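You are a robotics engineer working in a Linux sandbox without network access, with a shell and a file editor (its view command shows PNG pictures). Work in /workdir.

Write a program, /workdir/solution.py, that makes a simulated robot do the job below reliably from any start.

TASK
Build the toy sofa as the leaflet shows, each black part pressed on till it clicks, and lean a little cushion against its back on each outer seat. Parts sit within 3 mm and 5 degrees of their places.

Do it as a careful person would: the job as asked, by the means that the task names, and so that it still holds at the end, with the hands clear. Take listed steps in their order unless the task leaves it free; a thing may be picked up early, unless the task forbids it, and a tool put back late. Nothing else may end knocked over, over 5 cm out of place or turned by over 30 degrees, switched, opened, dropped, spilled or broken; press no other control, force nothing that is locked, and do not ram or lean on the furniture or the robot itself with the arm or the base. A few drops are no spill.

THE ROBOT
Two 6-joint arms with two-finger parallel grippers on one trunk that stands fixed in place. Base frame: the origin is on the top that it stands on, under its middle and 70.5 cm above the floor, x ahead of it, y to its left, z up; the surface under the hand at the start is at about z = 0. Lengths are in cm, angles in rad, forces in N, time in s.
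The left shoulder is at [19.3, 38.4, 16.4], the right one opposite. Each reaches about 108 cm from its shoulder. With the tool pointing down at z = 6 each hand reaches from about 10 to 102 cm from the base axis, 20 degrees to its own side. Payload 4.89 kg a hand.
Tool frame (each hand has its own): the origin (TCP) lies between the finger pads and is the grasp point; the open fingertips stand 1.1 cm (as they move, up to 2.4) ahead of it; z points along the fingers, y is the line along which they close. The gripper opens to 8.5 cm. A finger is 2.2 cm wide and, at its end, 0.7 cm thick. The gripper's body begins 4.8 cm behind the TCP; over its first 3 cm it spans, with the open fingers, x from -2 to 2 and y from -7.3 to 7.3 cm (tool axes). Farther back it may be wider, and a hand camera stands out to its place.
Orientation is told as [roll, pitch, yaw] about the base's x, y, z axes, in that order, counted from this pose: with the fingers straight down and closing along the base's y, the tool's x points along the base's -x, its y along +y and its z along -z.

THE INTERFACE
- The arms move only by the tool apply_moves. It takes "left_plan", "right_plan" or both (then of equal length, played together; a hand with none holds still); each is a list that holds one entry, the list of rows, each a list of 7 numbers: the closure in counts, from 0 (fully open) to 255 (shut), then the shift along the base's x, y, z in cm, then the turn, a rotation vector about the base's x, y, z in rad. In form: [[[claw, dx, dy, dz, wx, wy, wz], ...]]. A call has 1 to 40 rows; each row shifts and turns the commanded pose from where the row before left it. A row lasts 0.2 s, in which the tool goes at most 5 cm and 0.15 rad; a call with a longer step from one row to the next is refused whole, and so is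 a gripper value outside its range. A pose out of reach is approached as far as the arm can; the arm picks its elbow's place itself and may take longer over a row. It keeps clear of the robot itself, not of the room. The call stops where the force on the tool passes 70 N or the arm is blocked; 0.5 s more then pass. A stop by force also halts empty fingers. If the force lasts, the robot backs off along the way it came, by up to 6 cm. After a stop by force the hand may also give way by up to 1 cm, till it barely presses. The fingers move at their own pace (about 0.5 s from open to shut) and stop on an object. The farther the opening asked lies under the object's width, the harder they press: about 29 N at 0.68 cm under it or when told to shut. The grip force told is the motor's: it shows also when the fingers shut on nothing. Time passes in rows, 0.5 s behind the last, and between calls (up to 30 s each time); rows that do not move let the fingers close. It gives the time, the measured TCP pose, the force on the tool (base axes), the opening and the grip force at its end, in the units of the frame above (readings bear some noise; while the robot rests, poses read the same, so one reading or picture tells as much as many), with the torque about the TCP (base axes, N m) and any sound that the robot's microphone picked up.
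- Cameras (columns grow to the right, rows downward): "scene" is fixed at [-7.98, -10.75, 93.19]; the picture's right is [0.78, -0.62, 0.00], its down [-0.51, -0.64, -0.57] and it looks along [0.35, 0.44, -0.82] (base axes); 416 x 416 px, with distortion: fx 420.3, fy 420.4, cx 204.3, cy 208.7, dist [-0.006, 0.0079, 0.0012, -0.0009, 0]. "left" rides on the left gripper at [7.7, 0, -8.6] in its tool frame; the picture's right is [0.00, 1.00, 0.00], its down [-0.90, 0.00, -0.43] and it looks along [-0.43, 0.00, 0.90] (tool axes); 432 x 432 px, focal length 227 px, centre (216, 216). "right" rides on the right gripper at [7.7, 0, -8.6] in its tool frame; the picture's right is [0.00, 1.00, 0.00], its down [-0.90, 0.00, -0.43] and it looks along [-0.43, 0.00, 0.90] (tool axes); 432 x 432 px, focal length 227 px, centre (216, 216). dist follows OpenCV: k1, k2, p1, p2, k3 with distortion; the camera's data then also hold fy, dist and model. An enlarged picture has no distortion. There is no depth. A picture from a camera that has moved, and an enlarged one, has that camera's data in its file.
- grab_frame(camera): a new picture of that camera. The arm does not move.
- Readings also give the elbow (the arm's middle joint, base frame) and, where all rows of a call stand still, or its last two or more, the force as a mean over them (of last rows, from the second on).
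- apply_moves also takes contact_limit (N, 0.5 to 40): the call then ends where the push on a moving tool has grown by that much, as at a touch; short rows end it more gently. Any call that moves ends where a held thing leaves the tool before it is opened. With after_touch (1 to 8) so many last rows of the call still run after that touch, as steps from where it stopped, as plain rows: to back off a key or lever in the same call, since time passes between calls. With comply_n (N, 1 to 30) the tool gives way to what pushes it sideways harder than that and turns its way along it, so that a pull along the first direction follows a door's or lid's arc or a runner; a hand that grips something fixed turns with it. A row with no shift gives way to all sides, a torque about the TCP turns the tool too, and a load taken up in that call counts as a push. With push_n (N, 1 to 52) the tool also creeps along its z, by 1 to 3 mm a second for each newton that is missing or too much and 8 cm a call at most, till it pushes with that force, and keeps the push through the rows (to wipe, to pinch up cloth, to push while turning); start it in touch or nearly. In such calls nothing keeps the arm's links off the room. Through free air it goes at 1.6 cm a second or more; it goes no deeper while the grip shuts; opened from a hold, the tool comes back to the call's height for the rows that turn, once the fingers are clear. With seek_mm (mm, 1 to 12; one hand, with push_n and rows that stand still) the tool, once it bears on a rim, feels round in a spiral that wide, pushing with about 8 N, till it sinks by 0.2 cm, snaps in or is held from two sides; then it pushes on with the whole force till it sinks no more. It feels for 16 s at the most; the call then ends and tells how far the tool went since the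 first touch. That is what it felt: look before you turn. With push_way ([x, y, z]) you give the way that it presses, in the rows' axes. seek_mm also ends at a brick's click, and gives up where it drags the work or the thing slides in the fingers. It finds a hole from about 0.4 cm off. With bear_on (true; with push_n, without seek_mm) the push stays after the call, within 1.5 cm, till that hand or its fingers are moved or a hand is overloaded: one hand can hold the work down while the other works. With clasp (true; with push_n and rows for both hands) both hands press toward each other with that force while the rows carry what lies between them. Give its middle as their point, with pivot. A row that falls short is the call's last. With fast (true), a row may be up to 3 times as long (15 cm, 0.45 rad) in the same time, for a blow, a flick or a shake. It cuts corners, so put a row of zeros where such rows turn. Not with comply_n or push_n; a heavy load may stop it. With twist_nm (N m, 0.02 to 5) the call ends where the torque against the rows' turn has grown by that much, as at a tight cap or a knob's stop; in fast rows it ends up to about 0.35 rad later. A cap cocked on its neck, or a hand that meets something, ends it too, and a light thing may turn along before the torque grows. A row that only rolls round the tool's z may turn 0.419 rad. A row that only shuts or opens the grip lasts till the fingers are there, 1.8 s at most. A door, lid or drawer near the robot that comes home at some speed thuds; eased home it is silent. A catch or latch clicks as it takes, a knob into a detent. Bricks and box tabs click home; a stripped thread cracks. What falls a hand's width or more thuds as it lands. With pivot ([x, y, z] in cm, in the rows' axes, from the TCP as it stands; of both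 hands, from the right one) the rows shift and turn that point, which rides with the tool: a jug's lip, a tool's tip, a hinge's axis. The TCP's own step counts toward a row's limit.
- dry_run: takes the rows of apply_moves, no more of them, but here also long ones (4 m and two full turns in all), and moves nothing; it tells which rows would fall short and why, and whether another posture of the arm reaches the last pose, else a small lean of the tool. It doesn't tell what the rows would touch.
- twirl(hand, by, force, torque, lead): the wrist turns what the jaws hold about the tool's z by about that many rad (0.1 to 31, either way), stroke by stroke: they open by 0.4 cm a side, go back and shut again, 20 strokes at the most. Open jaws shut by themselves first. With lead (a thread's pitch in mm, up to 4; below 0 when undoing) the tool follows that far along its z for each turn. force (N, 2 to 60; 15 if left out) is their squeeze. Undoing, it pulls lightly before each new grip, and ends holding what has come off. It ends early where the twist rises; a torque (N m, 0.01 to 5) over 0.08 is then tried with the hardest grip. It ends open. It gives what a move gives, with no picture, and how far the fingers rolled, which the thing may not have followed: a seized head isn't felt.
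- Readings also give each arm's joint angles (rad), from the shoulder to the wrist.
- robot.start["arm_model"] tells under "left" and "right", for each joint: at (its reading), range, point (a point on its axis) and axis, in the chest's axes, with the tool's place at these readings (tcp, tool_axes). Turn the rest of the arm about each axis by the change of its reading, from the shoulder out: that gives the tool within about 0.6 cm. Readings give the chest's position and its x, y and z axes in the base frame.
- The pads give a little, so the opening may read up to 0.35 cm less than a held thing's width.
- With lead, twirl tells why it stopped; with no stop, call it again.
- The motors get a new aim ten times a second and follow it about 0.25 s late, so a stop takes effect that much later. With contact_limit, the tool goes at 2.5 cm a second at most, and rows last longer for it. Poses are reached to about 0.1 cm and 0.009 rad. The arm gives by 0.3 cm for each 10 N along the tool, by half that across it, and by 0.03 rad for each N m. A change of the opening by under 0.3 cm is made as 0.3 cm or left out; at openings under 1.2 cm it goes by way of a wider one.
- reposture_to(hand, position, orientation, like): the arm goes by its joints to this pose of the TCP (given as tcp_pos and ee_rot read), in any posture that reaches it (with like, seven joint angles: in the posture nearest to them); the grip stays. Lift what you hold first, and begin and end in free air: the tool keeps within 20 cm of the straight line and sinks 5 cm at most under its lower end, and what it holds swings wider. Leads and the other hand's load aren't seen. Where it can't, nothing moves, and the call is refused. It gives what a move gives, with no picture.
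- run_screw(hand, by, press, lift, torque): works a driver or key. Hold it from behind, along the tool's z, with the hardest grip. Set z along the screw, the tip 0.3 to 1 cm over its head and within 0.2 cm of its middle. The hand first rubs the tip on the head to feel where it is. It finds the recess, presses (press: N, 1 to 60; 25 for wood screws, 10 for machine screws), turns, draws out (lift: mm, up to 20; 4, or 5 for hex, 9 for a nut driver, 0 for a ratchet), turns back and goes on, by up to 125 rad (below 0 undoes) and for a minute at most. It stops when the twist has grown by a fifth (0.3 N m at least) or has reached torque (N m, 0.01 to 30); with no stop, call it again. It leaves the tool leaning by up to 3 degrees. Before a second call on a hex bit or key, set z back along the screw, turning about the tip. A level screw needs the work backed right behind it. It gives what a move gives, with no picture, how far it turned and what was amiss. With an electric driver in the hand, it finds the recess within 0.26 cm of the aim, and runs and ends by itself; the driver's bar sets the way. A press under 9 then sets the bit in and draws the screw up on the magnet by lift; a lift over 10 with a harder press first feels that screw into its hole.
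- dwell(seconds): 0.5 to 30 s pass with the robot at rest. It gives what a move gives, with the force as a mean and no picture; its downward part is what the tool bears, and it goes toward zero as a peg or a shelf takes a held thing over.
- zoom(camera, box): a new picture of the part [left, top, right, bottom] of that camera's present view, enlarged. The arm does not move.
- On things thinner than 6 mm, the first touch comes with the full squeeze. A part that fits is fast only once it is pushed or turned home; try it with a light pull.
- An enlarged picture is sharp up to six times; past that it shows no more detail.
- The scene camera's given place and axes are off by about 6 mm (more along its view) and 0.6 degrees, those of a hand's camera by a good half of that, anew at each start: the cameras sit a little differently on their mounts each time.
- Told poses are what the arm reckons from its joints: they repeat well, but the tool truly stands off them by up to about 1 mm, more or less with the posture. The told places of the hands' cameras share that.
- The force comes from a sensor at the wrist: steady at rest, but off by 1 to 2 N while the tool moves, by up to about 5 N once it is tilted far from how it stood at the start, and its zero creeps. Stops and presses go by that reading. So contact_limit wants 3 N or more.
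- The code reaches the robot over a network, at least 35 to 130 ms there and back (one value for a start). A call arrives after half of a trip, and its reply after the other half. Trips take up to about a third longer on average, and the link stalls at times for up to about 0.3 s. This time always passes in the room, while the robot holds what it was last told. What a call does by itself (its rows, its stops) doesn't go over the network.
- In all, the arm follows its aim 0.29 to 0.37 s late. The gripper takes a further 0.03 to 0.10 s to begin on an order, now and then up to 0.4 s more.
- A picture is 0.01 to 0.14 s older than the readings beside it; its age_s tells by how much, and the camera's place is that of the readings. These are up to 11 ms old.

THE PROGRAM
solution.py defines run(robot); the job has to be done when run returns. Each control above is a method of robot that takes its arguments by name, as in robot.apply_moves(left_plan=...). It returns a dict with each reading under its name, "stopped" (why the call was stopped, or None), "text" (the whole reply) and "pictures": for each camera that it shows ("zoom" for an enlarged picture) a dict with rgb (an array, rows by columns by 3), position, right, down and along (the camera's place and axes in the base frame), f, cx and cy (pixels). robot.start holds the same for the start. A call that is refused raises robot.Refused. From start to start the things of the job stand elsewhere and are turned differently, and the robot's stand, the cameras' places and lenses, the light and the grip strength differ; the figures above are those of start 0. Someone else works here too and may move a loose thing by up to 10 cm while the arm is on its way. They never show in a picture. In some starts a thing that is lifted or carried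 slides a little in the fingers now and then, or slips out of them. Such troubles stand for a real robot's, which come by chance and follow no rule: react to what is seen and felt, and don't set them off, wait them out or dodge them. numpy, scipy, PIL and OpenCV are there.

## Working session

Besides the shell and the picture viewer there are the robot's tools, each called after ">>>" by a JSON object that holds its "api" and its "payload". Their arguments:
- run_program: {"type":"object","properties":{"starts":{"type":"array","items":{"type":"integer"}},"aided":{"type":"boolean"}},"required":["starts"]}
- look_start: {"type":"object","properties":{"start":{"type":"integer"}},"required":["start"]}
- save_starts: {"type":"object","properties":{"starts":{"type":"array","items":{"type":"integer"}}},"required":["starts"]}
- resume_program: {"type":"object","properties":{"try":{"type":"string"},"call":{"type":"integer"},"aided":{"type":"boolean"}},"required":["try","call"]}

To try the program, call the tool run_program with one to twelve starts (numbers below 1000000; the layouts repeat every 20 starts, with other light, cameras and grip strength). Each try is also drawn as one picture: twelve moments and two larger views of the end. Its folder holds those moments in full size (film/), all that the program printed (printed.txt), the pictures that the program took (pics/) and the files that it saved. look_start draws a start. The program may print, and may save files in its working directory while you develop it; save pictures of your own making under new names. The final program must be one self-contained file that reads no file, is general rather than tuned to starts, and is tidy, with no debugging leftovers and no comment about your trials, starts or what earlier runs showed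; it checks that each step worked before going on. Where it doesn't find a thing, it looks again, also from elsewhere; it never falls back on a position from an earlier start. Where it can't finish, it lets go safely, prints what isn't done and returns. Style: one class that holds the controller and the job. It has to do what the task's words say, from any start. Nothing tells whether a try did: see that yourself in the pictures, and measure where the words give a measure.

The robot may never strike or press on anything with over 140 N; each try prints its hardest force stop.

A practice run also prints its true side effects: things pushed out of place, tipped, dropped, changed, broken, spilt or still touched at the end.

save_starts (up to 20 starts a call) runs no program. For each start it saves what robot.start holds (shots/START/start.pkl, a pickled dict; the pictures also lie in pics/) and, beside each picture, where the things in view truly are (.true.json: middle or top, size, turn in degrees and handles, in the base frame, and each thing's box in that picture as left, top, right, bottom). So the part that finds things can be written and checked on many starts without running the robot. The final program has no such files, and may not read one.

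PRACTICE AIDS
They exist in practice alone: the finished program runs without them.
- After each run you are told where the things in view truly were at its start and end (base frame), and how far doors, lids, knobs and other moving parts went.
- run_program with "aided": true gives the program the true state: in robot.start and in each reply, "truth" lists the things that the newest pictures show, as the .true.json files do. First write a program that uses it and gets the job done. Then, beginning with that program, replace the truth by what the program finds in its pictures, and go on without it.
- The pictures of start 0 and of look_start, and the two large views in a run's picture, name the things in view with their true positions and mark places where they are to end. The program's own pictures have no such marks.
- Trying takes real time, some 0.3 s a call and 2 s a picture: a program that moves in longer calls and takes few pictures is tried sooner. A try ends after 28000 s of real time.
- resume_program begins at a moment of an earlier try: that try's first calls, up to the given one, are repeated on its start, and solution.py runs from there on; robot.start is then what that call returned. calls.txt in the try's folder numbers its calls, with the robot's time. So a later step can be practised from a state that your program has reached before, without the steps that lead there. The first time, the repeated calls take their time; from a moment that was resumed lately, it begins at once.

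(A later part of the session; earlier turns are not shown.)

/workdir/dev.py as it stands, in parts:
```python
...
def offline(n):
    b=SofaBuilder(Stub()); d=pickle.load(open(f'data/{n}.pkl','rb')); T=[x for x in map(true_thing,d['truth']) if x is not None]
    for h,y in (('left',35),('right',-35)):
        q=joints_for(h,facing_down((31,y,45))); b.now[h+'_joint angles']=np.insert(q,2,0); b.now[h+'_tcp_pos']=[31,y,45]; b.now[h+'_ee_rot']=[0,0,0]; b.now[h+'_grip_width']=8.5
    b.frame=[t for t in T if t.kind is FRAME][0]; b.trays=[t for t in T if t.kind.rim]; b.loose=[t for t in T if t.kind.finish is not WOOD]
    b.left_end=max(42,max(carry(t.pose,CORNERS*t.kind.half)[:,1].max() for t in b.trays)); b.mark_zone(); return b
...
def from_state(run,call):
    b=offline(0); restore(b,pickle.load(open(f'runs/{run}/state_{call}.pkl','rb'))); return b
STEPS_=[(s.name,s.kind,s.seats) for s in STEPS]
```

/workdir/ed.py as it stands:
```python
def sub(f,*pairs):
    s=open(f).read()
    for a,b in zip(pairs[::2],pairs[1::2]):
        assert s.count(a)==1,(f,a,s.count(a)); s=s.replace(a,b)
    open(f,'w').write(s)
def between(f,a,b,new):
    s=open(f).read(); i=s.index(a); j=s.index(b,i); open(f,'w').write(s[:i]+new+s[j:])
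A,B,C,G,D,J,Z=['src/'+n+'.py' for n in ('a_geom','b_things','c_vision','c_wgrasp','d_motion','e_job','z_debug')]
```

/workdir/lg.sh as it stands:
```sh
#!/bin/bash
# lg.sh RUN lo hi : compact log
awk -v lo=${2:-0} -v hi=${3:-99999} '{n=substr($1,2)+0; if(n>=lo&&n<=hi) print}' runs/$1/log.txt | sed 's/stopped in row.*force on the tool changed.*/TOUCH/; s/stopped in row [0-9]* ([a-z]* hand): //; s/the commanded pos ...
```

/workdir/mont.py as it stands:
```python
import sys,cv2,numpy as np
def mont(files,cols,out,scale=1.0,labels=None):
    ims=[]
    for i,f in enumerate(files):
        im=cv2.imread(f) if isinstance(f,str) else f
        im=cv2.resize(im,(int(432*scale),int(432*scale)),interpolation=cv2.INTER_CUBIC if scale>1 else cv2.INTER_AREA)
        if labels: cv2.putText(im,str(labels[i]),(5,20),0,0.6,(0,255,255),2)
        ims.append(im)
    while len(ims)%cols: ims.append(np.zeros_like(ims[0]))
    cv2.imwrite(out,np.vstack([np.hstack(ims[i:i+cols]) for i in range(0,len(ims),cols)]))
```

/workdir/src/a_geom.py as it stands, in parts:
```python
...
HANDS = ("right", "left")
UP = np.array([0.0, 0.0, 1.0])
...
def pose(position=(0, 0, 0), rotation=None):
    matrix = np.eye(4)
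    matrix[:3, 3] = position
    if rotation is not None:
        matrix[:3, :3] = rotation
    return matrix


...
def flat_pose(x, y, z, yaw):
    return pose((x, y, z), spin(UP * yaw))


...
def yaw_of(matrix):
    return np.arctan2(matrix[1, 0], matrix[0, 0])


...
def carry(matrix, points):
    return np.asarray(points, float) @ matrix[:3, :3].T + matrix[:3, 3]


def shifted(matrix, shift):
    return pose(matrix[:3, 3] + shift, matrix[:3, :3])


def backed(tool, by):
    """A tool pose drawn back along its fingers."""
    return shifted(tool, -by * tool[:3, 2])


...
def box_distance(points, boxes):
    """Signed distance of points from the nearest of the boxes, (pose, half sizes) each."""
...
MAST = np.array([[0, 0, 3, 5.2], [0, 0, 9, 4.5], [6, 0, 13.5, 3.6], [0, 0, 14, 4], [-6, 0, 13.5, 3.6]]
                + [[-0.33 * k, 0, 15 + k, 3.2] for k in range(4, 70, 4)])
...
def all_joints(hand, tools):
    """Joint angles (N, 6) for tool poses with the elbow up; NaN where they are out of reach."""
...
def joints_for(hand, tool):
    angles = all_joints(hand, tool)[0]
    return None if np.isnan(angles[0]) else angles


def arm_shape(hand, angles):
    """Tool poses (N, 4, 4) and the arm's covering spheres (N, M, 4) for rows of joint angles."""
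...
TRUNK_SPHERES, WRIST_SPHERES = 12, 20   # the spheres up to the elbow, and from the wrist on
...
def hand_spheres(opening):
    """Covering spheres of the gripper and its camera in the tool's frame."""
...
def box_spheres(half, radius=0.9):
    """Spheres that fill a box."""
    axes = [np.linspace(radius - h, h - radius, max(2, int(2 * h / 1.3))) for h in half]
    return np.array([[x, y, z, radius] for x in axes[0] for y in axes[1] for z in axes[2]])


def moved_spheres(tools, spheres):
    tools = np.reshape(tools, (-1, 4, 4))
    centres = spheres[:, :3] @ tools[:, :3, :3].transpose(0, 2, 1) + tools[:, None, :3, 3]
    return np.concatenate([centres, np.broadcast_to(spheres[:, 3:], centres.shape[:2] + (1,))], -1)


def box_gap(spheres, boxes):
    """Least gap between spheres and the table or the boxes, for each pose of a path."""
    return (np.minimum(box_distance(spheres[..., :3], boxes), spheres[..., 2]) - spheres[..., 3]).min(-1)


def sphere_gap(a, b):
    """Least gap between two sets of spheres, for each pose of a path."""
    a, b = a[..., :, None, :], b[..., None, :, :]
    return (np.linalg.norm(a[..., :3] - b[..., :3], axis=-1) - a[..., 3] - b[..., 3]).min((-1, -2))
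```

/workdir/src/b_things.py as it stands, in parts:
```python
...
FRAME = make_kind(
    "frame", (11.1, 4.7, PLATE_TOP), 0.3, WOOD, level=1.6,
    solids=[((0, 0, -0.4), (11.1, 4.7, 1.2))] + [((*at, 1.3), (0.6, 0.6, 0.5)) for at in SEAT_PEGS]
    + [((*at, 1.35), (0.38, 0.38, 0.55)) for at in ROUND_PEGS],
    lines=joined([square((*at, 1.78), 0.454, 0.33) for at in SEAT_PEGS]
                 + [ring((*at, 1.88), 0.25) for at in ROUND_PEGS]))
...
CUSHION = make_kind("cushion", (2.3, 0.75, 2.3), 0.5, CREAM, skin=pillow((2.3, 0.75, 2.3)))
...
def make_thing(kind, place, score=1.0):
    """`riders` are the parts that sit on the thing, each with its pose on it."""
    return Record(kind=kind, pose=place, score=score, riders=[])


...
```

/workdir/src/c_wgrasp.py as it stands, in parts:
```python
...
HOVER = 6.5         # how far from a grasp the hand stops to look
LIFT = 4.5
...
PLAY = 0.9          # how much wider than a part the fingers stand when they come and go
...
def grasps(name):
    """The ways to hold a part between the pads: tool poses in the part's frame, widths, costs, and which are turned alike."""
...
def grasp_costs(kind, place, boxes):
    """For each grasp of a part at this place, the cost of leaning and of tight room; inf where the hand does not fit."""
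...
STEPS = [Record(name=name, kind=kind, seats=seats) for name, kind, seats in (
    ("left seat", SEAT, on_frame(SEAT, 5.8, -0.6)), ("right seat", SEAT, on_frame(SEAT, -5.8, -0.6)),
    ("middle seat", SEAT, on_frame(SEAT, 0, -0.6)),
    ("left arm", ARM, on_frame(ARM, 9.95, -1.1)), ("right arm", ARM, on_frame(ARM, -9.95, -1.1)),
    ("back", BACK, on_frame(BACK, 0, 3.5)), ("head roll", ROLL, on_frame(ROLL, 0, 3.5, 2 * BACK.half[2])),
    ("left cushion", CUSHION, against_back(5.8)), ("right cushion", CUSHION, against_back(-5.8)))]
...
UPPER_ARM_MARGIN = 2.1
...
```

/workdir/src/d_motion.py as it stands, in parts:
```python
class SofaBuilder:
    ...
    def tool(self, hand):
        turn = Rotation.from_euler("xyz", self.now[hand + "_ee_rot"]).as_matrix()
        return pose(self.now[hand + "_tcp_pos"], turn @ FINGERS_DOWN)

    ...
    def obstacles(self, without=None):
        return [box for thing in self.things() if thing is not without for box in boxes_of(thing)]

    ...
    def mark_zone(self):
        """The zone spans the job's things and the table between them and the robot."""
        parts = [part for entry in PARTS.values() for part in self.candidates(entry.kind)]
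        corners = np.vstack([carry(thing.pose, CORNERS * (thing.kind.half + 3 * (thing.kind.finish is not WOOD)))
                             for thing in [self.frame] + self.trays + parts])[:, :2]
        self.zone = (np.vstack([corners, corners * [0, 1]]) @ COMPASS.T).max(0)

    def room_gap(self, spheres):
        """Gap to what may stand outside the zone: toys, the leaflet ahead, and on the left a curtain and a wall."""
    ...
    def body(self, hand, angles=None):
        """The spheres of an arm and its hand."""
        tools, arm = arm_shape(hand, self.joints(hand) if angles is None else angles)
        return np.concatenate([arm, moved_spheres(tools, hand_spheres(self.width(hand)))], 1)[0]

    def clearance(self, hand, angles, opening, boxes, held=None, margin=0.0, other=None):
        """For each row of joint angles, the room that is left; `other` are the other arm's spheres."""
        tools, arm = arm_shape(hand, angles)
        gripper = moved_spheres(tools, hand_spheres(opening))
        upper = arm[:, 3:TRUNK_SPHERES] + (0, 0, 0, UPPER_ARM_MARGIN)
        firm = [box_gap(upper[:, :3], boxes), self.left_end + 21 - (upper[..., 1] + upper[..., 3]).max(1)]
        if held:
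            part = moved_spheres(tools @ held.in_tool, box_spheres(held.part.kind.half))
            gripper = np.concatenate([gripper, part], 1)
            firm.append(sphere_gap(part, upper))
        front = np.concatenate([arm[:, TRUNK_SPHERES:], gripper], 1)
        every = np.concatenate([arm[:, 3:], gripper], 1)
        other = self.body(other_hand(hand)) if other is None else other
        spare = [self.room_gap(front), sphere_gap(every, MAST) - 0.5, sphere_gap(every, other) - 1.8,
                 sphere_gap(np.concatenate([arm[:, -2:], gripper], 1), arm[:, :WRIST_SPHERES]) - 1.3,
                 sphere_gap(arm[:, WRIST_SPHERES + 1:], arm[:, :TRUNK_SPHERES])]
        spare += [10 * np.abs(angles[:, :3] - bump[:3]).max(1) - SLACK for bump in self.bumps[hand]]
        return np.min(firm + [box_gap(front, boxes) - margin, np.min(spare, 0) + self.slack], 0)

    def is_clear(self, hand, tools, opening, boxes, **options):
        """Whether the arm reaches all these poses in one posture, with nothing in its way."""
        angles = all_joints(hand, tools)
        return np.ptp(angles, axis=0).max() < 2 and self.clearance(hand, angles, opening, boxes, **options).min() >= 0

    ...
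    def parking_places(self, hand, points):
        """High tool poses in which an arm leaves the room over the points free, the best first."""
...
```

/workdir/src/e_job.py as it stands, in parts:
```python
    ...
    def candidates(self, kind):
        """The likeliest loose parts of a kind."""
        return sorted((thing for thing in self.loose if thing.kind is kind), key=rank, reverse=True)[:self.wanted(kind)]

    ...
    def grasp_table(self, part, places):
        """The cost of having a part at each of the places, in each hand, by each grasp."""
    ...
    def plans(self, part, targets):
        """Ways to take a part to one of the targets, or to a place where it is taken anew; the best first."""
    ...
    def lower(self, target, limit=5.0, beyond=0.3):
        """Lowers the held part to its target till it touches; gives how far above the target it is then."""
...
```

>>> {"api": "run_program", "payload": {"starts": [14,15,16,17,18,19]}}

```text
start 14: the program ran to its end; ended at 599 s after 354 calls; force stops 0; side effects: none; picture: runs/021_start14/film.png
truly, at the start (base frame, cm): toy sofa frame middle [34.2, 42.4, 1.8], turned 0.0 degrees; toy cushion middle [48.7, 27.4, 2.8], turned -91.0 degrees; toy cushion middle [48.6, 20.0, 2.8], turned -91.0 degrees; toy sofa seat middle [24.5, 22.7, 1.5], turned -87.0 degrees; toy sofa seat middle [33.3, 25.3, 1.5], turned -90.0 degrees; toy sofa seat middle [41.9, 22.4, 1.5], turned -93.0 degrees; toy sofa arm middle [16.4, 78.5, 2.3], turned 0.0 degrees; toy sofa arm middle [18.9, 53.4, 1.1], turned -156.0 degrees; toy sofa back middle [33.4, 74.5, 4.2], turned 92.0 degrees; toy head roll middle [27.2, 72.7, 1.7], turned 137.0 degrees; yellow stacking ring middle [50.0, 7.5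, 6.1], turned -90.0 degrees; orange stacking ring middle [50.0, 7.5, 4.3], turned -90.0 degrees; red stacking ring middle [50.0, 7.5, 2.5], turned -90.0 degrees; ring stacker middle [50.0, 7.5, 7.2], turned -90.0 degrees; shape sorter lid middle [46.3, -11.5, 8.9], turned to -0.0 degrees (shut 0.0, open 115.0); green stacking ring middle [36.5, 8.5, 0.9], turned -90.0 degrees
truly, at the end (base frame, cm): toy sofa frame middle [34.1, 42.4, 1.8], turned 0.0 degrees; toy cushion middle [39.8, 43.8, 6.7], turned 0.0 degrees; toy cushion middle [28.4, 43.9, 6.7], turned 0.0 degrees; toy sofa seat middle [39.9, 41.8, 3.4], turned 0.0 degrees; toy sofa seat middle [28.3, 41.8, 3.4], turned -180.0 degrees; toy sofa seat middle [34.1, 41.8, 3.4], turned -90.0 degrees; toy sofa arm middle [24.2, 41.3, 4.7], turned -1.0 degrees; toy sofa arm middle [44.1, 41.3, 4.7], turned -1.0 degrees; toy sofa back middle [34.2, 45.9, 6.1], turned 0.0 degrees; toy head roll middle [34.2, 45.9, 10.2], turned 180.0 degrees
truly, parts that move: shape sorter lid turns from 0 (shut) to 115 (open) degrees: -0 at the start, -0 to -0 on the way, -0 at the end
Trying the right seat anew: the fingers touched something before they were round the seat.
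The sofa is built.

start 15: the program ran to its end; ended at 550 s after 323 calls; force stops 0; side effects: none; picture: runs/021_start15/film.png
truly, at the start (base frame, cm): toy sofa frame middle [27.4, -3.9, 1.8], turned -168.0 degrees; toy cushion middle [41.4, -18.0, 2.8], turned -89.0 degrees; toy cushion middle [41.5, -25.4, 2.8], turned -89.0 degrees; toy sofa seat middle [26.0, -20.6, 1.5], turned -88.0 degrees; toy sofa seat middle [35.0, -25.0, 1.5], turned 30.0 degrees; toy sofa arm middle [22.1, 38.4, 2.8], turned 85.0 degrees; toy sofa arm middle [21.9, 17.4, 1.6], turned 147.0 degrees; toy sofa back middle [28.6, 25.8, 4.2], turned -97.0 degrees; toy head roll middle [23.1, 23.7, 1.7], turned 10.0 degrees; grey plush raccoon middle [66.9, 27.6, 9.0]; red plush dog middle [66.7, 45.6, 10.3]; green and orange spiky ball middle [52.9, 31.9, 5.9], turned 11.0 degrees; pink and blue spiky ball middle [48.5, 41.9, 5.9], turned 13.0 degrees; teal fish ball middle [42.8, 33.4, 5.2], turned -90.0 degrees; clear scalloped dish middle [48.1, 35.8, 1.5], turned -90.0 degrees; toy sofa leaflet middle [59.2, -9.2, 13.3], turned -89.0 degrees
truly, at the end (base frame, cm): toy sofa frame middle [27.2, -4.0, 1.8], turned -168.0 degrees; toy cushion middle [21.8, -6.6, 6.7], turned -168.0 degrees; toy cushion middle [32.6, -4.4, 6.7], turned -168.0 degrees; toy sofa seat middle [27.0, -3.4, 3.4], turned -78.0 degrees; toy sofa seat middle [32.7, -2.3, 3.4], turned -78.0 degrees; toy sofa seat middle [21.4, -4.6, 3.4], turned 12.0 degrees; toy sofa arm middle [36.7, -0.9, 4.7], turned 12.0 degrees; toy sofa arm middle [17.2, -5.0, 4.7], turned 12.0 degrees; toy sofa back middle [27.9, -7.5, 6.1], turned -168.0 degrees; toy head roll middle [27.9,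 -7.5, 10.2], turned -168.0 degrees
truly, parts that move: left birch drawer slides from 0 (shut) to 304 (open) mm: 0 at the start, 0 to 0 on the way, 0 at the end; top grey drawer slides from 0 (shut) to 296 (open) mm: 0 at the start, 0 to 0 on the way, 0 at the end
The sofa is built.

start 16: the program ran to its end; ended at 536 s after 327 calls; force stops 0; side effects: none; picture: runs/021_start16/film.png
truly, at the start (base frame, cm): toy sofa frame middle [29.0, 1.4, 1.8], turned 167.0 degrees; toy cushion middle [47.5, -13.5, 2.8], turned -90.0 degrees; toy cushion middle [47.5, -20.9, 2.8], turned -90.0 degrees; toy sofa seat middle [24.2, -21.3, 1.5], turned 176.0 degrees; toy sofa seat middle [32.1, -15.8, 1.5], turned -89.0 degrees; toy sofa seat middle [40.8, -18.6, 1.5], turned -92.0 degrees; toy sofa arm middle [21.9, 13.8, 1.1], turned 166.0 degrees; toy sofa arm middle [23.9, 42.7, 1.6], turned -14.0 degrees; toy sofa back middle [33.9, 33.1, 4.2], turned -93.0 degrees; toy head roll middle [24.9, 33.6, 1.7], turned -79.0 degrees; green and orange spiky ball middle [57.9, 36.9, 5.9], turned 11.0 degrees; teal fish ball middle [47.8, 38.4, 5.2], turned -90.0 degrees; grey plush raccoon middle [71.9, 32.6, 9.0]; pink and blue spiky ball middle [53.5, 46.9, 5.9], turned 13.0 degrees; clear scalloped dish middle [53.1, 40.8, 1.5], turned -90.0 degrees; toy sofa leaflet middle [64.6, -2.3, 13.3], turned -94.0 degrees
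truly, at the end (base frame, cm): toy sofa frame middle [29.0, 1.1, 1.8], turned 168.0 degrees; toy cushion middle [23.0, 0.9, 6.7], turned 168.0 degrees; toy cushion middle [34.3, -1.5, 6.7], turned 167.0 degrees; toy sofa seat middle [29.2, 1.7, 3.4], turned -102.0 degrees; toy sofa seat middle [34.8, 0.5, 3.4], turned -102.0 degrees; toy sofa seat middle [23.5, 3.0, 3.4], turned -13.0 degrees; toy sofa arm middle [19.6, 4.3, 4.7], turned -12.0 degrees; toy sofa arm middle [39.0, 0.1, 4.7], turned 168.0 degrees; toy sofa back middle [28.3, -2.3, 6.1], turned -12.0 degrees; toy head roll middle [28.3, -2.3, 10.2], turned -13.0 degrees
The sofa is built.

start 17: the program ran to its end; ended at 1114 s after 476 calls; force stops 0; side effects: none; picture: runs/021_start17/film.png
truly, at the start (base frame, cm): toy sofa frame middle [24.8, 39.9, 1.8], turned -73.0 degrees; toy cushion middle [42.5, 21.5, 2.8], turned -90.0 degrees; toy cushion middle [42.5, 14.1, 2.8], turned -90.0 degrees; toy sofa seat middle [18.4, 16.4, 1.5], turned -86.0 degrees; toy sofa seat middle [27.1, 19.2, 1.5], turned -89.0 degrees; toy sofa seat middle [35.8, 16.4, 1.5], turned -92.0 degrees; toy sofa arm middle [11.9, 79.4, 2.3], turned -165.0 degrees; toy sofa arm middle [21.3, 76.8, 1.6], turned -124.0 degrees; toy sofa back middle [28.3, 70.7, 4.2], turned -87.0 degrees; toy head roll middle [23.0, 69.2, 1.7], turned -13.0 degrees; grey plush raccoon middle [67.0, 67.6, 9.0]; green and orange spiky ball middle [52.9, 71.9, 5.9], turned 11.0 degrees; yellow stacking ring middle [45.0, 2.5, 6.1], turned -90.0 degrees; teal fish ball middle [42.8, 73.4, 5.2], turned -90.0 degrees; orange stacking ring middle [45.0, 2.5, 4.3], turned -90.0 degrees; toy sofa leaflet middle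 [62.1, 33.6, 13.3], turned -88.0 degrees
truly, at the end (base frame, cm): toy sofa frame middle [24.9, 39.9, 1.8], turned -73.0 degrees; toy cushion middle [28.0, 34.9, 6.7], turned -73.0 degrees; toy cushion middle [42.5, 14.1, 2.8], turned -90.0 degrees; toy sofa seat middle [24.3, 39.8, 3.4], turned -163.0 degrees; toy sofa seat middle [26.0, 34.2, 3.4], turned -163.0 degrees; toy sofa seat middle [22.6, 45.3, 3.4], turned -163.0 degrees; toy sofa arm middle [20.9, 49.1, 4.7], turned 107.0 degrees; toy sofa arm middle [26.7, 30.1, 4.7], turned -73.0 degrees; toy sofa back middle [28.2, 41.0, 6.1], turned 107.0 degrees; toy head roll middle [28.2, 41.0, 10.2], turned -73.0 degrees
truly, parts that move: shape sorter lid turns from 0 (shut) to 115 (open) degrees: -0 at the start, -0 to -0 on the way, -0 at the end; left birch drawer slides from 0 (shut) to 304 (open) mm: 0 at the start, 0 to 0 on the way, 0 at the end; top grey drawer slides from 0 (shut) to 296 (open) mm: 0 at the start, 0 to 0 on the way, 0 at the end
Trying the right cushion anew: no way was found to take the cushion.
Trying the right cushion anew: no way was found to take the cushion.
Trying the right cushion anew: no way was found to take the cushion.
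Trying the right cushion anew: no way was found to take the cushion.
Trying the right cushion anew: no way was found to take the cushion.
Trying the right cushion anew: no way was found to take the cushion.
Trying the right cushion anew: no way was found to take the cushion.
Trying the right cushion anew: no way was found to take the cushion.
Trying the right cushion anew: no way was found to take the cushion.
Trying the right cushion anew: no way was found to take the cushion.
Not done: right cushion.

start 18: the program ran to its end; ended at 565 s after 340 calls; force stops 0; side effects: none; picture: runs/021_start18/film.png
truly, at the start (base frame, cm): toy sofa frame middle [36.4, 5.5, 1.8], turned 175.0 degrees; toy cushion middle [47.9, -13.0, 2.8], turned -99.0 degrees; toy cushion middle [46.8, -20.3, 2.8], turned -99.0 degrees; toy sofa seat middle [23.5, -16.2, 1.5], turned 83.0 degrees; toy sofa seat middle [32.4, -12.8, 1.5], turned -98.0 degrees; toy sofa seat middle [40.5, -17.0, 1.5], turned -101.0 degrees; toy sofa arm middle [22.8, 29.5, 1.6], turned 171.0 degrees; toy sofa arm middle [10.1, 19.3, 1.1], turned -10.0 degrees; toy sofa back middle [34.8, 30.7, 4.2], turned 91.0 degrees; toy head roll middle [28.0, 32.9, 1.7], turned 78.0 degrees; toy sofa leaflet middle [64.7, -2.9, 13.3], turned -87.0 degrees; green and orange spiky ball middle [57.9, 36.9, 5.9], turned 11.0 degrees; teal fish ball middle [47.8, 38.4, 5.2], turned -90.0 degrees; grey plush raccoon middle [72.0, 32.6, 9.0]; pink and blue spiky ball middle [53.6, 46.9, 5.9], turned 13.0 degrees; clear scalloped dish middle [53.1, 40.8, 1.5], turned -90.0 degrees
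truly, at the end (base frame, cm): toy sofa frame middle [36.3, 5.6, 1.8], turned 176.0 degrees; toy cushion middle [30.4, 4.6, 6.7], turned 176.0 degrees; toy cushion middle [41.9, 3.7, 6.7], turned 176.0 degrees; toy sofa seat middle [36.3, 6.2, 3.4], turned 175.0 degrees; toy sofa seat middle [42.1, 5.7, 3.4], turned -5.0 degrees; toy sofa seat middle [30.5, 6.6, 3.4], turned 176.0 degrees; toy sofa arm middle [26.4, 7.4, 4.7], turned 176.0 degrees; toy sofa arm middle [46.3, 5.9, 4.7], turned 175.0 degrees; toy sofa back middle [36.0, 2.1, 6.1], turned -4.0 degrees; toy head roll middle [36.0, 2.1, 10.2], turned 175.0 degrees
truly, parts that move: top grey drawer slides from 0 (shut) to 296 (open) mm: 0 at the start, 0 to 0 on the way, 0 at the end; left birch drawer slides from 0 (shut) to 304 (open) mm: 0 at the start, 0 to 0 on the way, 0 at the end
Trying the left seat anew: the fingers touched something before they were round the seat.
The sofa is built.

start 19: the program ran to its end; ended at 643 s after 373 calls; force stops 0; side effects: none; picture: runs/021_start19/film.png
truly, at the start (base frame, cm): toy sofa frame middle [32.7, -1.7, 1.8], turned 20.0 degrees; toy cushion middle [41.9, -18.6, 2.8], turned -90.0 degrees; toy cushion middle [42.0, -26.0, 2.8], turned -90.0 degrees; toy sofa seat middle [17.9, -23.7, 1.5], turned -86.0 degrees; toy sofa seat middle [26.4, -18.8, 1.5], turned -162.0 degrees; toy sofa seat middle [35.3, -23.7, 1.5], turned -92.0 degrees; toy sofa arm middle [23.6, 35.6, 1.6], turned -31.0 degrees; toy sofa arm middle [11.7, 11.4, 1.1], turned -90.0 degrees; toy sofa back middle [30.4, 27.3, 4.2], turned -92.0 degrees; toy head roll middle [23.4, 23.8, 1.7], turned -34.0 degrees; grey plush raccoon middle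 [66.9, 27.6, 9.0]; toy sofa leaflet middle [61.7, -7.8, 13.3], turned -89.0 degrees; green and orange spiky ball middle [52.9, 31.9, 5.9], turned 11.0 degrees; red plush dog middle [66.7, 45.6, 10.3]; yellow stacking ring middle [45.0, -37.5, 6.1], turned -90.0 degrees; pink and blue spiky ball middle [48.5, 41.9, 5.9], turned 13.0 degrees
truly, at the end (base frame, cm): toy sofa frame middle [32.7, -1.8, 1.8], turned 21.0 degrees; toy cushion middle [37.6, 1.7, 6.7], turned 22.0 degrees; toy cushion middle [26.8, -2.6, 6.7], turned 21.0 degrees; toy sofa seat middle [32.9, -2.3, 3.4], turned -69.0 degrees; toy sofa seat middle [27.5, -4.5, 3.4], turned -160.0 degrees; toy sofa seat middle [38.3, -0.2, 3.4], turned 21.0 degrees; toy sofa arm middle [42.4, 0.8, 4.7], turned -158.0 degrees; toy sofa arm middle [23.8, -6.4, 4.7], turned -158.0 degrees; toy sofa back middle [31.4, 1.5, 6.1], turned -158.0 degrees; toy head roll middle [31.4, 1.5, 10.2], turned 22.0 degrees
Trying the right arm anew: the left hand was stopped on its way: stopped in row 4 (left hand): the held thing left the tool; the commanded pose is now the measured one.
The sofa is built.
```

```bash
cd /workdir; for s in 14 15 16 17 18 19; do echo "--- $s"; grep -n '!!\|MISHAP\|no look\|search for\|propped\|press' runs/021_start$s/log.txt | cut -c1-150 | head -12; done; grep -n "=====\|plan " runs/021_start17/log.txt | cut -c1-200 | head -30; ls runs/021_start17/*.pkl
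```

```text
--- 14
36:[84 171s] MISHAP the fingers touched something before they were round the seat 
39:[94 189s] propped 1.0 1.0 [33.16 25.35  1.44] 0.202
98:[224 406s] propped 0.9 0.9 [16.4  78.51  2.3 ] 0.693
--- 15
--- 16
47:[112 206s] propped 0.87 0.88 [ 24.18 -21.43   1.42] 0.916
--- 17
138:[284 489s] MISHAP no way was found to take the cushion 
141:[295 515s] propped 0.92 0.92 [42.63 14.16  2.9 ] 0.62
145:[299 521s] MISHAP no way was found to take the cushion 
148:[308 546s] propped 0.92 0.92 [42.51 14.17  2.78] 0.073
152:[312 553s] MISHAP no way was found to take the cushion 
161:[321 574s] no look left [22.   69.05  1.  ]
168:[343 674s] propped 0.95 0.95 [42.55 14.18  2.75] 0.604
172:[347 680s] MISHAP no way was found to take the cushion 
175:[356 705s] propped 0.92 0.92 [42.51 14.18  2.76] 0.255
179:[360 711s] MISHAP no way was found to take the cushion 
182:[369 735s] propped 0.92 0.93 [42.52 14.2   2.78] 0.522
186:[373 741s] MISHAP no way was found to take the cushion 
--- 18
23:[61 140s] MISHAP the fingers touched something before they were round the seat 
27:[74 158s] propped 0.96 0.97 [ 41.03 -13.26   1.37] 1.105
53:[117 222s] search for ['seat'] [35.    5.63  2.  ]
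55:[120 226s] search for ['seat'] [ 35.   -12.92   2.  ]
58:[132 248s] propped 0.83 0.87 [ 23.53 -16.13   1.53] 2.742
--- 19
85:[195 359s] MISHAP the left hand was stopped on its way: stopped in row 4 (left hand): the held thing left the tool; the commanded pose is now the m
87:[196 361s] search for ['arm'] [14.71  7.6   2.  ]
90:[210 387s] propped 0.97 0.97 [13.15 12.08  1.  ] 0.541
19:[53 105s] ===== left seat
22:[60 146s] plan right cost 2.367 width 5.6 grasp [0.   0.5  1.26] [ 0. -0. -1.] tilts 0.0 0.0 to [25.84 34.24  3.4 ]
32:[78 173s] ===== right seat
38:[86 180s] plan right cost 3.961 width 5.6 grasp [-1.07  0.    2.08] [ 0.26  0.   -0.97] tilts 0.262 0.262 to [22.69 45.33  3.4 ]
48:[104 205s] ===== middle seat
51:[109 213s] plan right cost 2.155 width 5.6 grasp [-0.    0.    1.26] [ 0.  0. -1.] tilts 0.0 0.0 to [24.34 39.88  3.4 ]
61:[127 238s] ===== left arm
64:[137 262s] plan left cost 6.253 width 4.6 grasp [-1.34  0.    0.  ] [ 1. -0.  0.] tilts 0.0 0.0 to [32.38 17.65  1.6 ]
69:[149 286s] ===== left arm
72:[157 297s] plan left cost 4.269 width 6.6 grasp [1.22 0.   1.22] [-0.71  0.   -0.71] tilts 0.785 0.785 to [26.73 30.19  4.7 ]
82:[175 324s] ===== right arm
85:[180 338s] plan left cost 2.644 width 2.2 grasp [-0.   -0.71  2.64] [ 0.    0.26 -0.97] tilts 0.262 0.262 to [20.99 49.18  4.7 ]
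95:[198 364s] ===== back
98:[203 371s] plan left cost 2.569 width 2.2 grasp [-0.    0.    2.07] [ 0.  0. -1.] tilts 0.0 0.0 to [28.01 40.86  5.7 ]
108:[221 400s] ===== head roll
111:[232 418s] plan left cost 2.694 width 2.2 grasp [-0.    0.    1.67] [ 0.  0. -1.] tilts 0.0 0.0 to [28.16 40.98 10.2 ]
120:[249 442s] ===== left cushion
123:[256 457s] plan right cost 4.136 width 4.6 grasp [ 0.   -1.22  2.62] [ 0.    0.26 -0.97] tilts 0.262 0.012 to [27.8  34.74  6.63]
133:[279 485s] ===== right cushion
139:[284 489s] ===== right cushion
146:[299 521s] ===== right cushion
166:[334 629s] ===== right cushion
173:[347 680s] ===== right cushion
180:[360 711s] ===== right cushion
208:[400 861s] ===== right cushion
215:[415 921s] ===== right cushion
222:[428 950s] ===== right cushion
242:[463 1059s] ===== right cushion
runs/021_start17/pics.pkl
runs/021_start17/state_104.pkl
runs/021_start17/state_127.pkl
runs/021_start17/state_149.pkl
runs/021_start17/state_175.pkl
runs/021_start17/state_198.pkl
runs/021_start17/state_221.pkl
runs/021_start17/state_249.pkl
runs/021_start17/state_279.pkl
runs/021_start17/state_284.pkl
runs/021_start17/state_299.pkl
runs/021_start17/state_334.pkl
runs/021_start17/state_347.pkl
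runs/021_start17/state_360.pkl
runs/021_start17/state_400.pkl
runs/021_start17/state_415.pkl
runs/021_start17/state_428.pkl
runs/021_start17/state_463.pkl
runs/021_start17/state_53.pkl
runs/021_start17/state_78.pkl
```

```bash
cd /workdir && cat > t19.py <<'E'
exec(open('dev.py').read())
b=from_state('021_start17',279); part=b.candidates(CUSHION)[0]; step=STEPS[-1]
targets=[b.frame.pose@s for s in step.seats]; known=grasps('cushion'); boxes=b.obstacles(part)
print(b.frame.pose[:3,3],targets[0][:3,3],b.left_end)
T=b.grasp_table(part,[part.pose]+targets)
for k,t in enumerate(targets):
    c=grasp_costs(CUSHION,t,boxes); print(k,'hand fits',np.isfinite(c).sum(),'reach',np.isfinite(T[k+1]).sum(1),'both',np.isfinite(T[k+1]+T[0]).sum(1))
k=0
def parts(hand,angles,opening,other):
    tools,arm=arm_shape(hand,angles); gripper=moved_spheres(tools,hand_spheres(opening)); upper=arm[:,3:TRUNK_SPHERES]+(0,0,0,UPPER_ARM_MARGIN)
    front=np.concatenate([arm[:,TRUNK_SPHERES:],gripper],1); every=np.concatenate([arm[:,3:],gripper],1)
    return dict(up=box_gap(upper[:,:3],boxes),wall=b.left_end+21-(upper[...,1]+upper[...,3]).max(1),room=b.room_gap(front),mast=sphere_gap(every,MAST)-.5,other=sphere_gap(every,other)-1.8,self1=sphere_gap(np.concatenate([arm[:,-2:],gripper],1),arm[:,:WRIST_SPHERES])-1.3,self2=sphere_gap(arm[:,WRIST_SPHERES+1:],arm[:,:TRUNK_SPHERES]),box=box_gap(front,boxes))
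for side,hand in enumerate(HANDS):
    P=b.parking_places(HANDS[1-side],[part.pose[:3,3],targets[0][:3,3]]); print(hand,'other parks',[p[:3,3] for p in P])
    other=b.body(HANDS[1-side],joints_for(HANDS[1-side],P[0]))
    seen=set()
    for g in np.argsort(T[1,side])[:np.isfinite(T[1,side]).sum()]:
        if known.families[g] in seen: continue
        seen.add(known.families[g]); tool=targets[0]@known.tools[g]
        tools=[tool,backed(tool,1.5),backed(tool,3.5),backed(tool,HOVER),shifted(tool,LIFT*UP)]; q=all_joints(hand,tools)
        print(hand,known.widths[g],'z',tool[:3,2],'x',tool[:3,0],'cost %.1f'%T[1,side,g],'src %.1f'%T[0,side,g],np.isnan(q[:,0]).astype(int),{k:round(float(np.nanmin(v)),1) for k,v in parts(hand,q,known.widths[g]+PLAY,other).items() if np.nanmin(v)<.5})
E
python3 t19.py 2>&1 | cut -c1-220
```

```text
[25.02 39.95  1.6 ] [24.57 45.88  6.63] 84.32018077918656
0 hand fits 26 reach [26 14] both [0 0]
1 hand fits 26 reach [26 14] both [0 0]
2 hand fits 26 reach [26 14] both [26 14]
3 hand fits 26 reach [26 14] both [26 14]
4 hand fits 26 reach [26 14] both [0 0]
5 hand fits 26 reach [26 14] both [0 0]
6 hand fits 26 reach [26 14] both [0 0]
7 hand fits 26 reach [26 14] both [0 0]
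right other parks [array([18.  , 21.22, 55.4 ]), array([22.97, 25.03, 55.4 ]), array([28.55, 33.79, 55.4 ]), array([29.64, 46.17, 55.4 ]), array([25.66, 55.77, 55.4 ]), array([ 6. , 66. , 55.4])]
right 4.6 z [ 0.26  0.08 -0.96] x [-0.92 -0.28 -0.27] cost 1.5 src inf [0 0 0 0 0] {'other': -3.4, 'box': 0.4}
right 4.6 z [ 0.26  0.08 -0.96] x [0.92 0.28 0.27] cost 1.5 src inf [0 0 0 0 0] {'box': 0.4}
right 4.6 z [ 0.01  0.   -1.  ] x [-0.96 -0.29 -0.01] cost 1.8 src inf [0 0 1 1 1] {'other': -0.4, 'box': 0.3}
right 4.6 z [ 0.01  0.   -1.  ] x [0.96 0.29 0.01] cost 1.8 src inf [0 0 1 1 1] {'box': 0.3}
right 4.6 z [ 0.49  0.15 -0.86] x [-0.82 -0.25 -0.51] cost 2.4 src inf [0 0 0 0 0] {'mast': -0.8, 'other': -7.2, 'box': 0.2}
right 4.6 z [ 0.49  0.15 -0.86] x [0.82 0.25 0.51] cost 2.4 src inf [0 0 0 0 0] {'mast': -0.8, 'other': -3.2, 'box': 0.2}
left other parks [array([ 28.55, -33.79,  55.4 ]), array([ 29.64, -46.17,  55.4 ]), array([ 22.97, -25.03,  55.4 ]), array([ 18.  , -21.22,  55.4 ]), array([ 25.66, -55.77,  55.4 ]), array([ 18.  , -62.78,  55.4 ]), arra
left 4.6 z [ 0.01  0.   -1.  ] x [-0.96 -0.29 -0.01] cost 1.4 src inf [0 0 0 0 0] {'mast': -3.1, 'self1': -3.1, 'box': 0.3}
left 4.6 z [ 0.01  0.   -1.  ] x [0.96 0.29 0.01] cost 1.5 src inf [0 0 0 0 0] {'mast': -3.1, 'self1': -0.2, 'box': 0.3}
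```

```bash
cd /workdir && cat >> t19.py <<'E'
print('-----')
for k in (2,3):
  for side,hand in enumerate(HANDS):
    seen=set()
    for g in np.argsort(T[k+1,side]+T[0,side])[:np.isfinite(T[k+1,side]+T[0,side]).sum()]:
        if known.families[g] in seen: continue
        seen.add(known.families[g]); out=[]
        for place in (part.pose,targets[k]):
            P=b.parking_places(HANDS[1-side],[part.pose[:3,3],place[:3,3]]); other=b.body(HANDS[1-side],joints_for(HANDS[1-side],P[0]))
            tool=place@known.tools[g]; tools=[tool,backed(tool,1.5),backed(tool,3.5),backed(tool,HOVER),shifted(tool,LIFT*UP)]; q=all_joints(hand,tools)
            out+=[np.isnan(q[:,0]).sum(),q[0],{k:round(float(np.nanmin(v)),1) for k,v in parts(hand,q,known.widths[g]+PLAY,other).items() if np.nanmin(v)<.1}]
        print(k,hand,'z',tool[:3,2],*out)
r=b.route
def route(*a,**k):
    w=r(*a,**k); print('route',a[0],a[1],joints_for(a[0],a[2]),None if w is None else len(w)); return w
b.route=route
for b.slack in (0,1.2): print(b.slack,[(p.hand,p.cost) for p in b.plans(part,targets)])
E
python3 t19.py 2>&1 | sed -n '/-----/,$p' | cut -c1-250; ./lg.sh 021_start17 279 299 250
```

```text
-----
2 right z [ 0.26  0.08 -0.96] 0 [0.96 0.57 1.82 2.7  2.   0.91] {} 0 [1.28 1.05 0.68 1.88 1.8  0.97] {'other': -3.4}
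2 right z [ 0.26  0.08 -0.96] 0 [ 0.96  0.57  1.82  2.7   2.   -2.23] {} 0 [ 1.28  1.05  0.68  1.88  1.8  -2.17] {}
2 right z [ 0.01  0.   -1.  ] 0 [0.88 0.55 1.73 2.45 1.77 0.88] {} 3 [1.22 1.18 0.37 1.56 1.58 0.92] {'other': -0.4}
2 right z [ 0.01  0.   -1.  ] 0 [ 0.88  0.55  1.73  2.45  1.77 -2.26] {} 3 [ 1.22  1.18  0.37  1.56  1.58 -2.22] {}
2 right z [ 0.49  0.15 -0.86] 0 [1.04 0.66 1.87 2.99 2.23 0.9 ] {'room': -2.3} 0 [1.34 1.01 0.86 2.16 2.03 0.98] {'mast': -0.8, 'other': -7.2}
2 right z [ 0.49  0.15 -0.86] 0 [ 1.04  0.66  1.87  2.99  2.23 -2.25] {'room': -2.3} 0 [ 1.34  1.01  0.86  2.16  2.03 -2.16] {'mast': -0.8, 'other': -3.2}
2 left z [ 0.01  0.   -1.  ] 0 [0.43 0.13 2.4  2.77 1.67 0.39] {} 0 [-1.03 -1.04  2.72  1.69  1.56 -0.74] {'mast': -3.1, 'self1': -3.1}
2 left z [ 0.01  0.   -1.  ] 0 [ 0.43  0.13  2.4   2.77  1.67 -2.75] {} 0 [-1.03 -1.04  2.72  1.69  1.56  2.41] {'mast': -3.1, 'self1': -0.2}
3 right z [ 0.26  0.08 -0.96] 0 [0.66 0.76 1.25 1.59 1.25 0.61] {'room': -4.2} 0 [ 1.28  1.05  0.68  1.88  1.8  -2.17] {}
3 right z [ 0.26  0.08 -0.96] 0 [ 0.66  0.76  1.25  1.59  1.25 -2.53] {'room': -7.4} 0 [1.28 1.05 0.68 1.88 1.8  0.97] {'other': -3.4}
3 right z [ 0.01  0.   -1.  ] 0 [0.71 0.66 1.43 1.89 1.4  0.72] {'room': -1.7} 3 [ 1.22  1.18  0.37  1.56  1.58 -2.22] {}
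3 right z [ 0.01  0.   -1.  ] 0 [ 0.71  0.66  1.43  1.89  1.4  -2.43] {'room': -5.1} 3 [1.22 1.18 0.37 1.56 1.58 0.92] {'other': -0.4}
3 right z [ 0.49  0.15 -0.86] 0 [0.62 0.89 1.06 1.27 1.14 0.48] {'room': -8.0} 0 [ 1.34  1.01  0.86  2.16  2.03 -2.16] {'mast': -0.8, 'other': -3.2}
3 right z [ 0.49  0.15 -0.86] 0 [ 0.62  0.89  1.06  1.27  1.14 -2.66] {'room': -10.4} 0 [1.34 1.01 0.86 2.16 2.03 0.98] {'mast': -0.8, 'other': -7.2}
3 left z [ 0.01  0.   -1.  ] 0 [ 0.31  0.27  2.02  2.05  1.5  -2.86] {'room': -5.1} 0 [-1.03 -1.04  2.72  1.69  1.56 -0.74] {'mast': -3.1, 'self1': -3.1}
3 left z [ 0.01  0.   -1.  ] 0 [0.31 0.27 2.02 2.05 1.5  0.28] {'room': -1.7} 0 [-1.03 -1.04  2.72  1.69  1.56  2.41] {'mast': -3.1, 'self1': -0.2}
route right [ 0.96  0.5   1.79  2.6   2.   -2.23] [ 1.28  1.03  0.6   1.78  1.8  -2.17] 18
0 [('right', 5.1849812984466555)]
route right [ 0.96  0.5   1.79  2.6   2.   -2.23] [ 1.28  1.03  0.6   1.78  1.8  -2.17] 18
1.2 [('right', 5.1849812984466555)]
[279 485s] cushion 44.0 1.0 [5.64 1.38 5.04] lean 18.157 0.179 4.036
[279 485s] ===== right cushion
[282 489s] stock [42.48 14.01] cu2(42.6,14.2,2.8)0.99
[282 489s] inspected cushion [42.65 14.21 2.8 ] top [0. 0. 1.] x [-0. -1. 0.] proof 0.0 score 0.989
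[283 489s] dry right [23.76 45.63 9.64] right hand would fall short: row 23, 24, 25 (row 23: the arm would meet the robot's body; short by 2.1 cm and 0.017 rad; no clear posture reaches the 
[284 489s] dry right [23.76 45.63 9.64] right hand would fall short: row 23, 24, 25 (row 23: the arm would meet the robot's body; short by 2.1 cm and 0.017 rad; no clear posture reaches the 
[284 489s] MISHAP no way was found to take the cushion 
[284 489s] ===== right cushion
[287 503s] stock [42.65 14.21] cu2(42.7,14.2,2.8)0.99
[295 515s] propped 0.92 0.92 [42.63 14.16 2.9 ] 0.62
[295 515s] inspected cushion [42.62 14.16 2.85] top [-0. 0. 1.] x [-0. -1. 0.] proof 0.0 score 0.989
[298 521s] dry right [23.76 45.63 9.64] right hand would fall short: row 18, 19, 20 (row 18: the arm would meet the robot's body; short by 2.2 cm and 0.017 rad; no clear posture reaches the 
[299 521s] dry right [23.76 45.63 9.64] right hand would fall short: row 18, 19, 20 (row 18: the arm would meet the robot's body; short by 2.2 cm and 0.017 rad; no clear posture reaches the 
[299 521s] MISHAP no way was found to take the cushion 
[299 521s] ===== right cushion
```

```bash
cd /workdir && cat > t20.py <<'E'
exec(open('dev.py').read())
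rng=np.random.default_rng(int(sys.argv[1])); N=int(sys.argv[2]); L=list(map(int,sys.argv[3:]))
def feasible(b,kind,targets):
    known=grasps(kind.name); boxes=b.obstacles(); part=make_thing(kind,targets[0]); T=b.grasp_table(part,targets)
    for side,hand in enumerate(HANDS):
        P=b.parking_places(HANDS[1-side],[targets[0][:3,3]]); other=b.body(HANDS[1-side],joints_for(HANDS[1-side],P[0]))
        seen=set()
        for k in range(len(targets)):
          for g in np.argsort(T[k,side])[:np.isfinite(T[k,side]).sum()]:
            tool=targets[k]@known.tools[g]; key=tuple(tool[:3,:3].round(2).ravel())
            if key in seen: continue
            seen.add(key)
            if b.is_clear(hand,[tool,backed(tool,1.5),backed(tool,3.5),backed(tool,HOVER),shifted(tool,LIFT*UP)],known.widths[g]+PLAY,boxes,other=other): return hand[0].upper()
    return None
for n in L:
  b0=offline(n); print('layout',n,b0.frame.pose[:2,3],'%.0f'%np.degrees(yaw_of(b0.frame.pose)),[t.pose[:2,3] for t in b0.trays],flush=True)
  for i in range(N):
    b=offline(n); b.loose=[]
    for _ in range(500):
        P=b0.frame.pose if i==0 else flat_pose(b0.frame.pose[0,3]*0+rng.uniform(24,38),b0.frame.pose[1,3]+rng.uniform(-5,5),1.6,rng.uniform(-np.pi,np.pi))
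        pts=carry(P,box_spheres(FRAME.half,.5)[:,:3])*(1,1,0)+UP
        if i==0 or box_distance(pts,[(t.pose,t.kind.half+(0,0,2)) for t in b.trays]).min()>1: break
    b.frame.pose=P; b.mark_zone(); s=''
    for name,kind,seats in STEPS_:
        targets=[P@x for x in seats]; b.slack=0; r=feasible(b,kind,targets)
        if r is None:
            b.slack=1.2; r=feasible(b,kind,targets); r=r.lower() if r else '-'
        s+=r; b.frame.riders.append((make_thing(kind,targets[0]),seats[0]))
    if s!=s.upper() or '-' in s: print('  ',i,P[:2,3],'%.0f'%np.degrees(yaw_of(P)),s,flush=True)
E
python3 - <<'E'
exec(open('/workdir/ed.py').read())
sub(D,'''        spare = [self.room_gap(front), sphere_gap(every, MAST) - 0.5, sphere_gap(every, other) - 1.8,
''','''        spare = [self.room_gap(front), sphere_gap(front, MAST) - 0.5, sphere_gap(upper, MAST) + 0.2,
                 sphere_gap(every, other) - 1.8,
''')
E
export OMP_NUM_THREADS=1 OPENBLAS_NUM_THREADS=1; (timeout 560 python3 t20.py 1 25 17 7 14 > v/o1.txt &  timeout 560 python3 t20.py 2 16 12 0 8 15 3 > v/o2.txt; wait); cat v/o1.txt v/o2.txt
```

```text
layout 17 [24.8 39.9] -73 [array([30. , 17.8]), array([23.4, 70.5])]
   0 [24.8 39.9] -73 RRRRRRRRr
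   4 [24.39 42.44] 14 RRRRlLRRr
   12 [24.55 40.19] -15 RRRRrRRR-
   13 [24.87 41.31] 127 RRRRRRR-R
   21 [24.34 41.63] 151 RRRLRRRrR
layout 7 [32.1 42.7] 2 [array([29.2, 20. ]), array([23.7, 72.3])]
   2 [24.08 40.32] -28 RRRRlRRRr
   3 [25.48 44.03] -43 RRRRRRRRr
   12 [25.54 39.73] -78 RRRRRRRRr
   14 [37.6  45.45] 105 LRrLRRRLR
layout 14 [34.2 42.4] 0 [array([36.1, 23.9]), array([27.5, 75.7])]
   12 [25.05 47.03] 14 RLLRLLRRr
   24 [25.58 42.06] -147 RRRRRRRR-
layout 12 [35.7 26.4] -9 [array([34.5,  3.5]), array([28. , 51.7])]
layout 0 [30.6 30.7] -156 [array([28. , 62.5]), array([35. , 12.8])]
layout 8 [27.4  0.4] -162 [array([25.5, 29.3]), array([ 30. , -22.2])]
layout 15 [27.4 -3.9] -168 [array([23.6, 26.3]), array([ 28.9, -21.9])]
layout 3 [30.8 -0.3] -90 [array([24.1, 31.3]), array([ 30.8, -21.6])]
```

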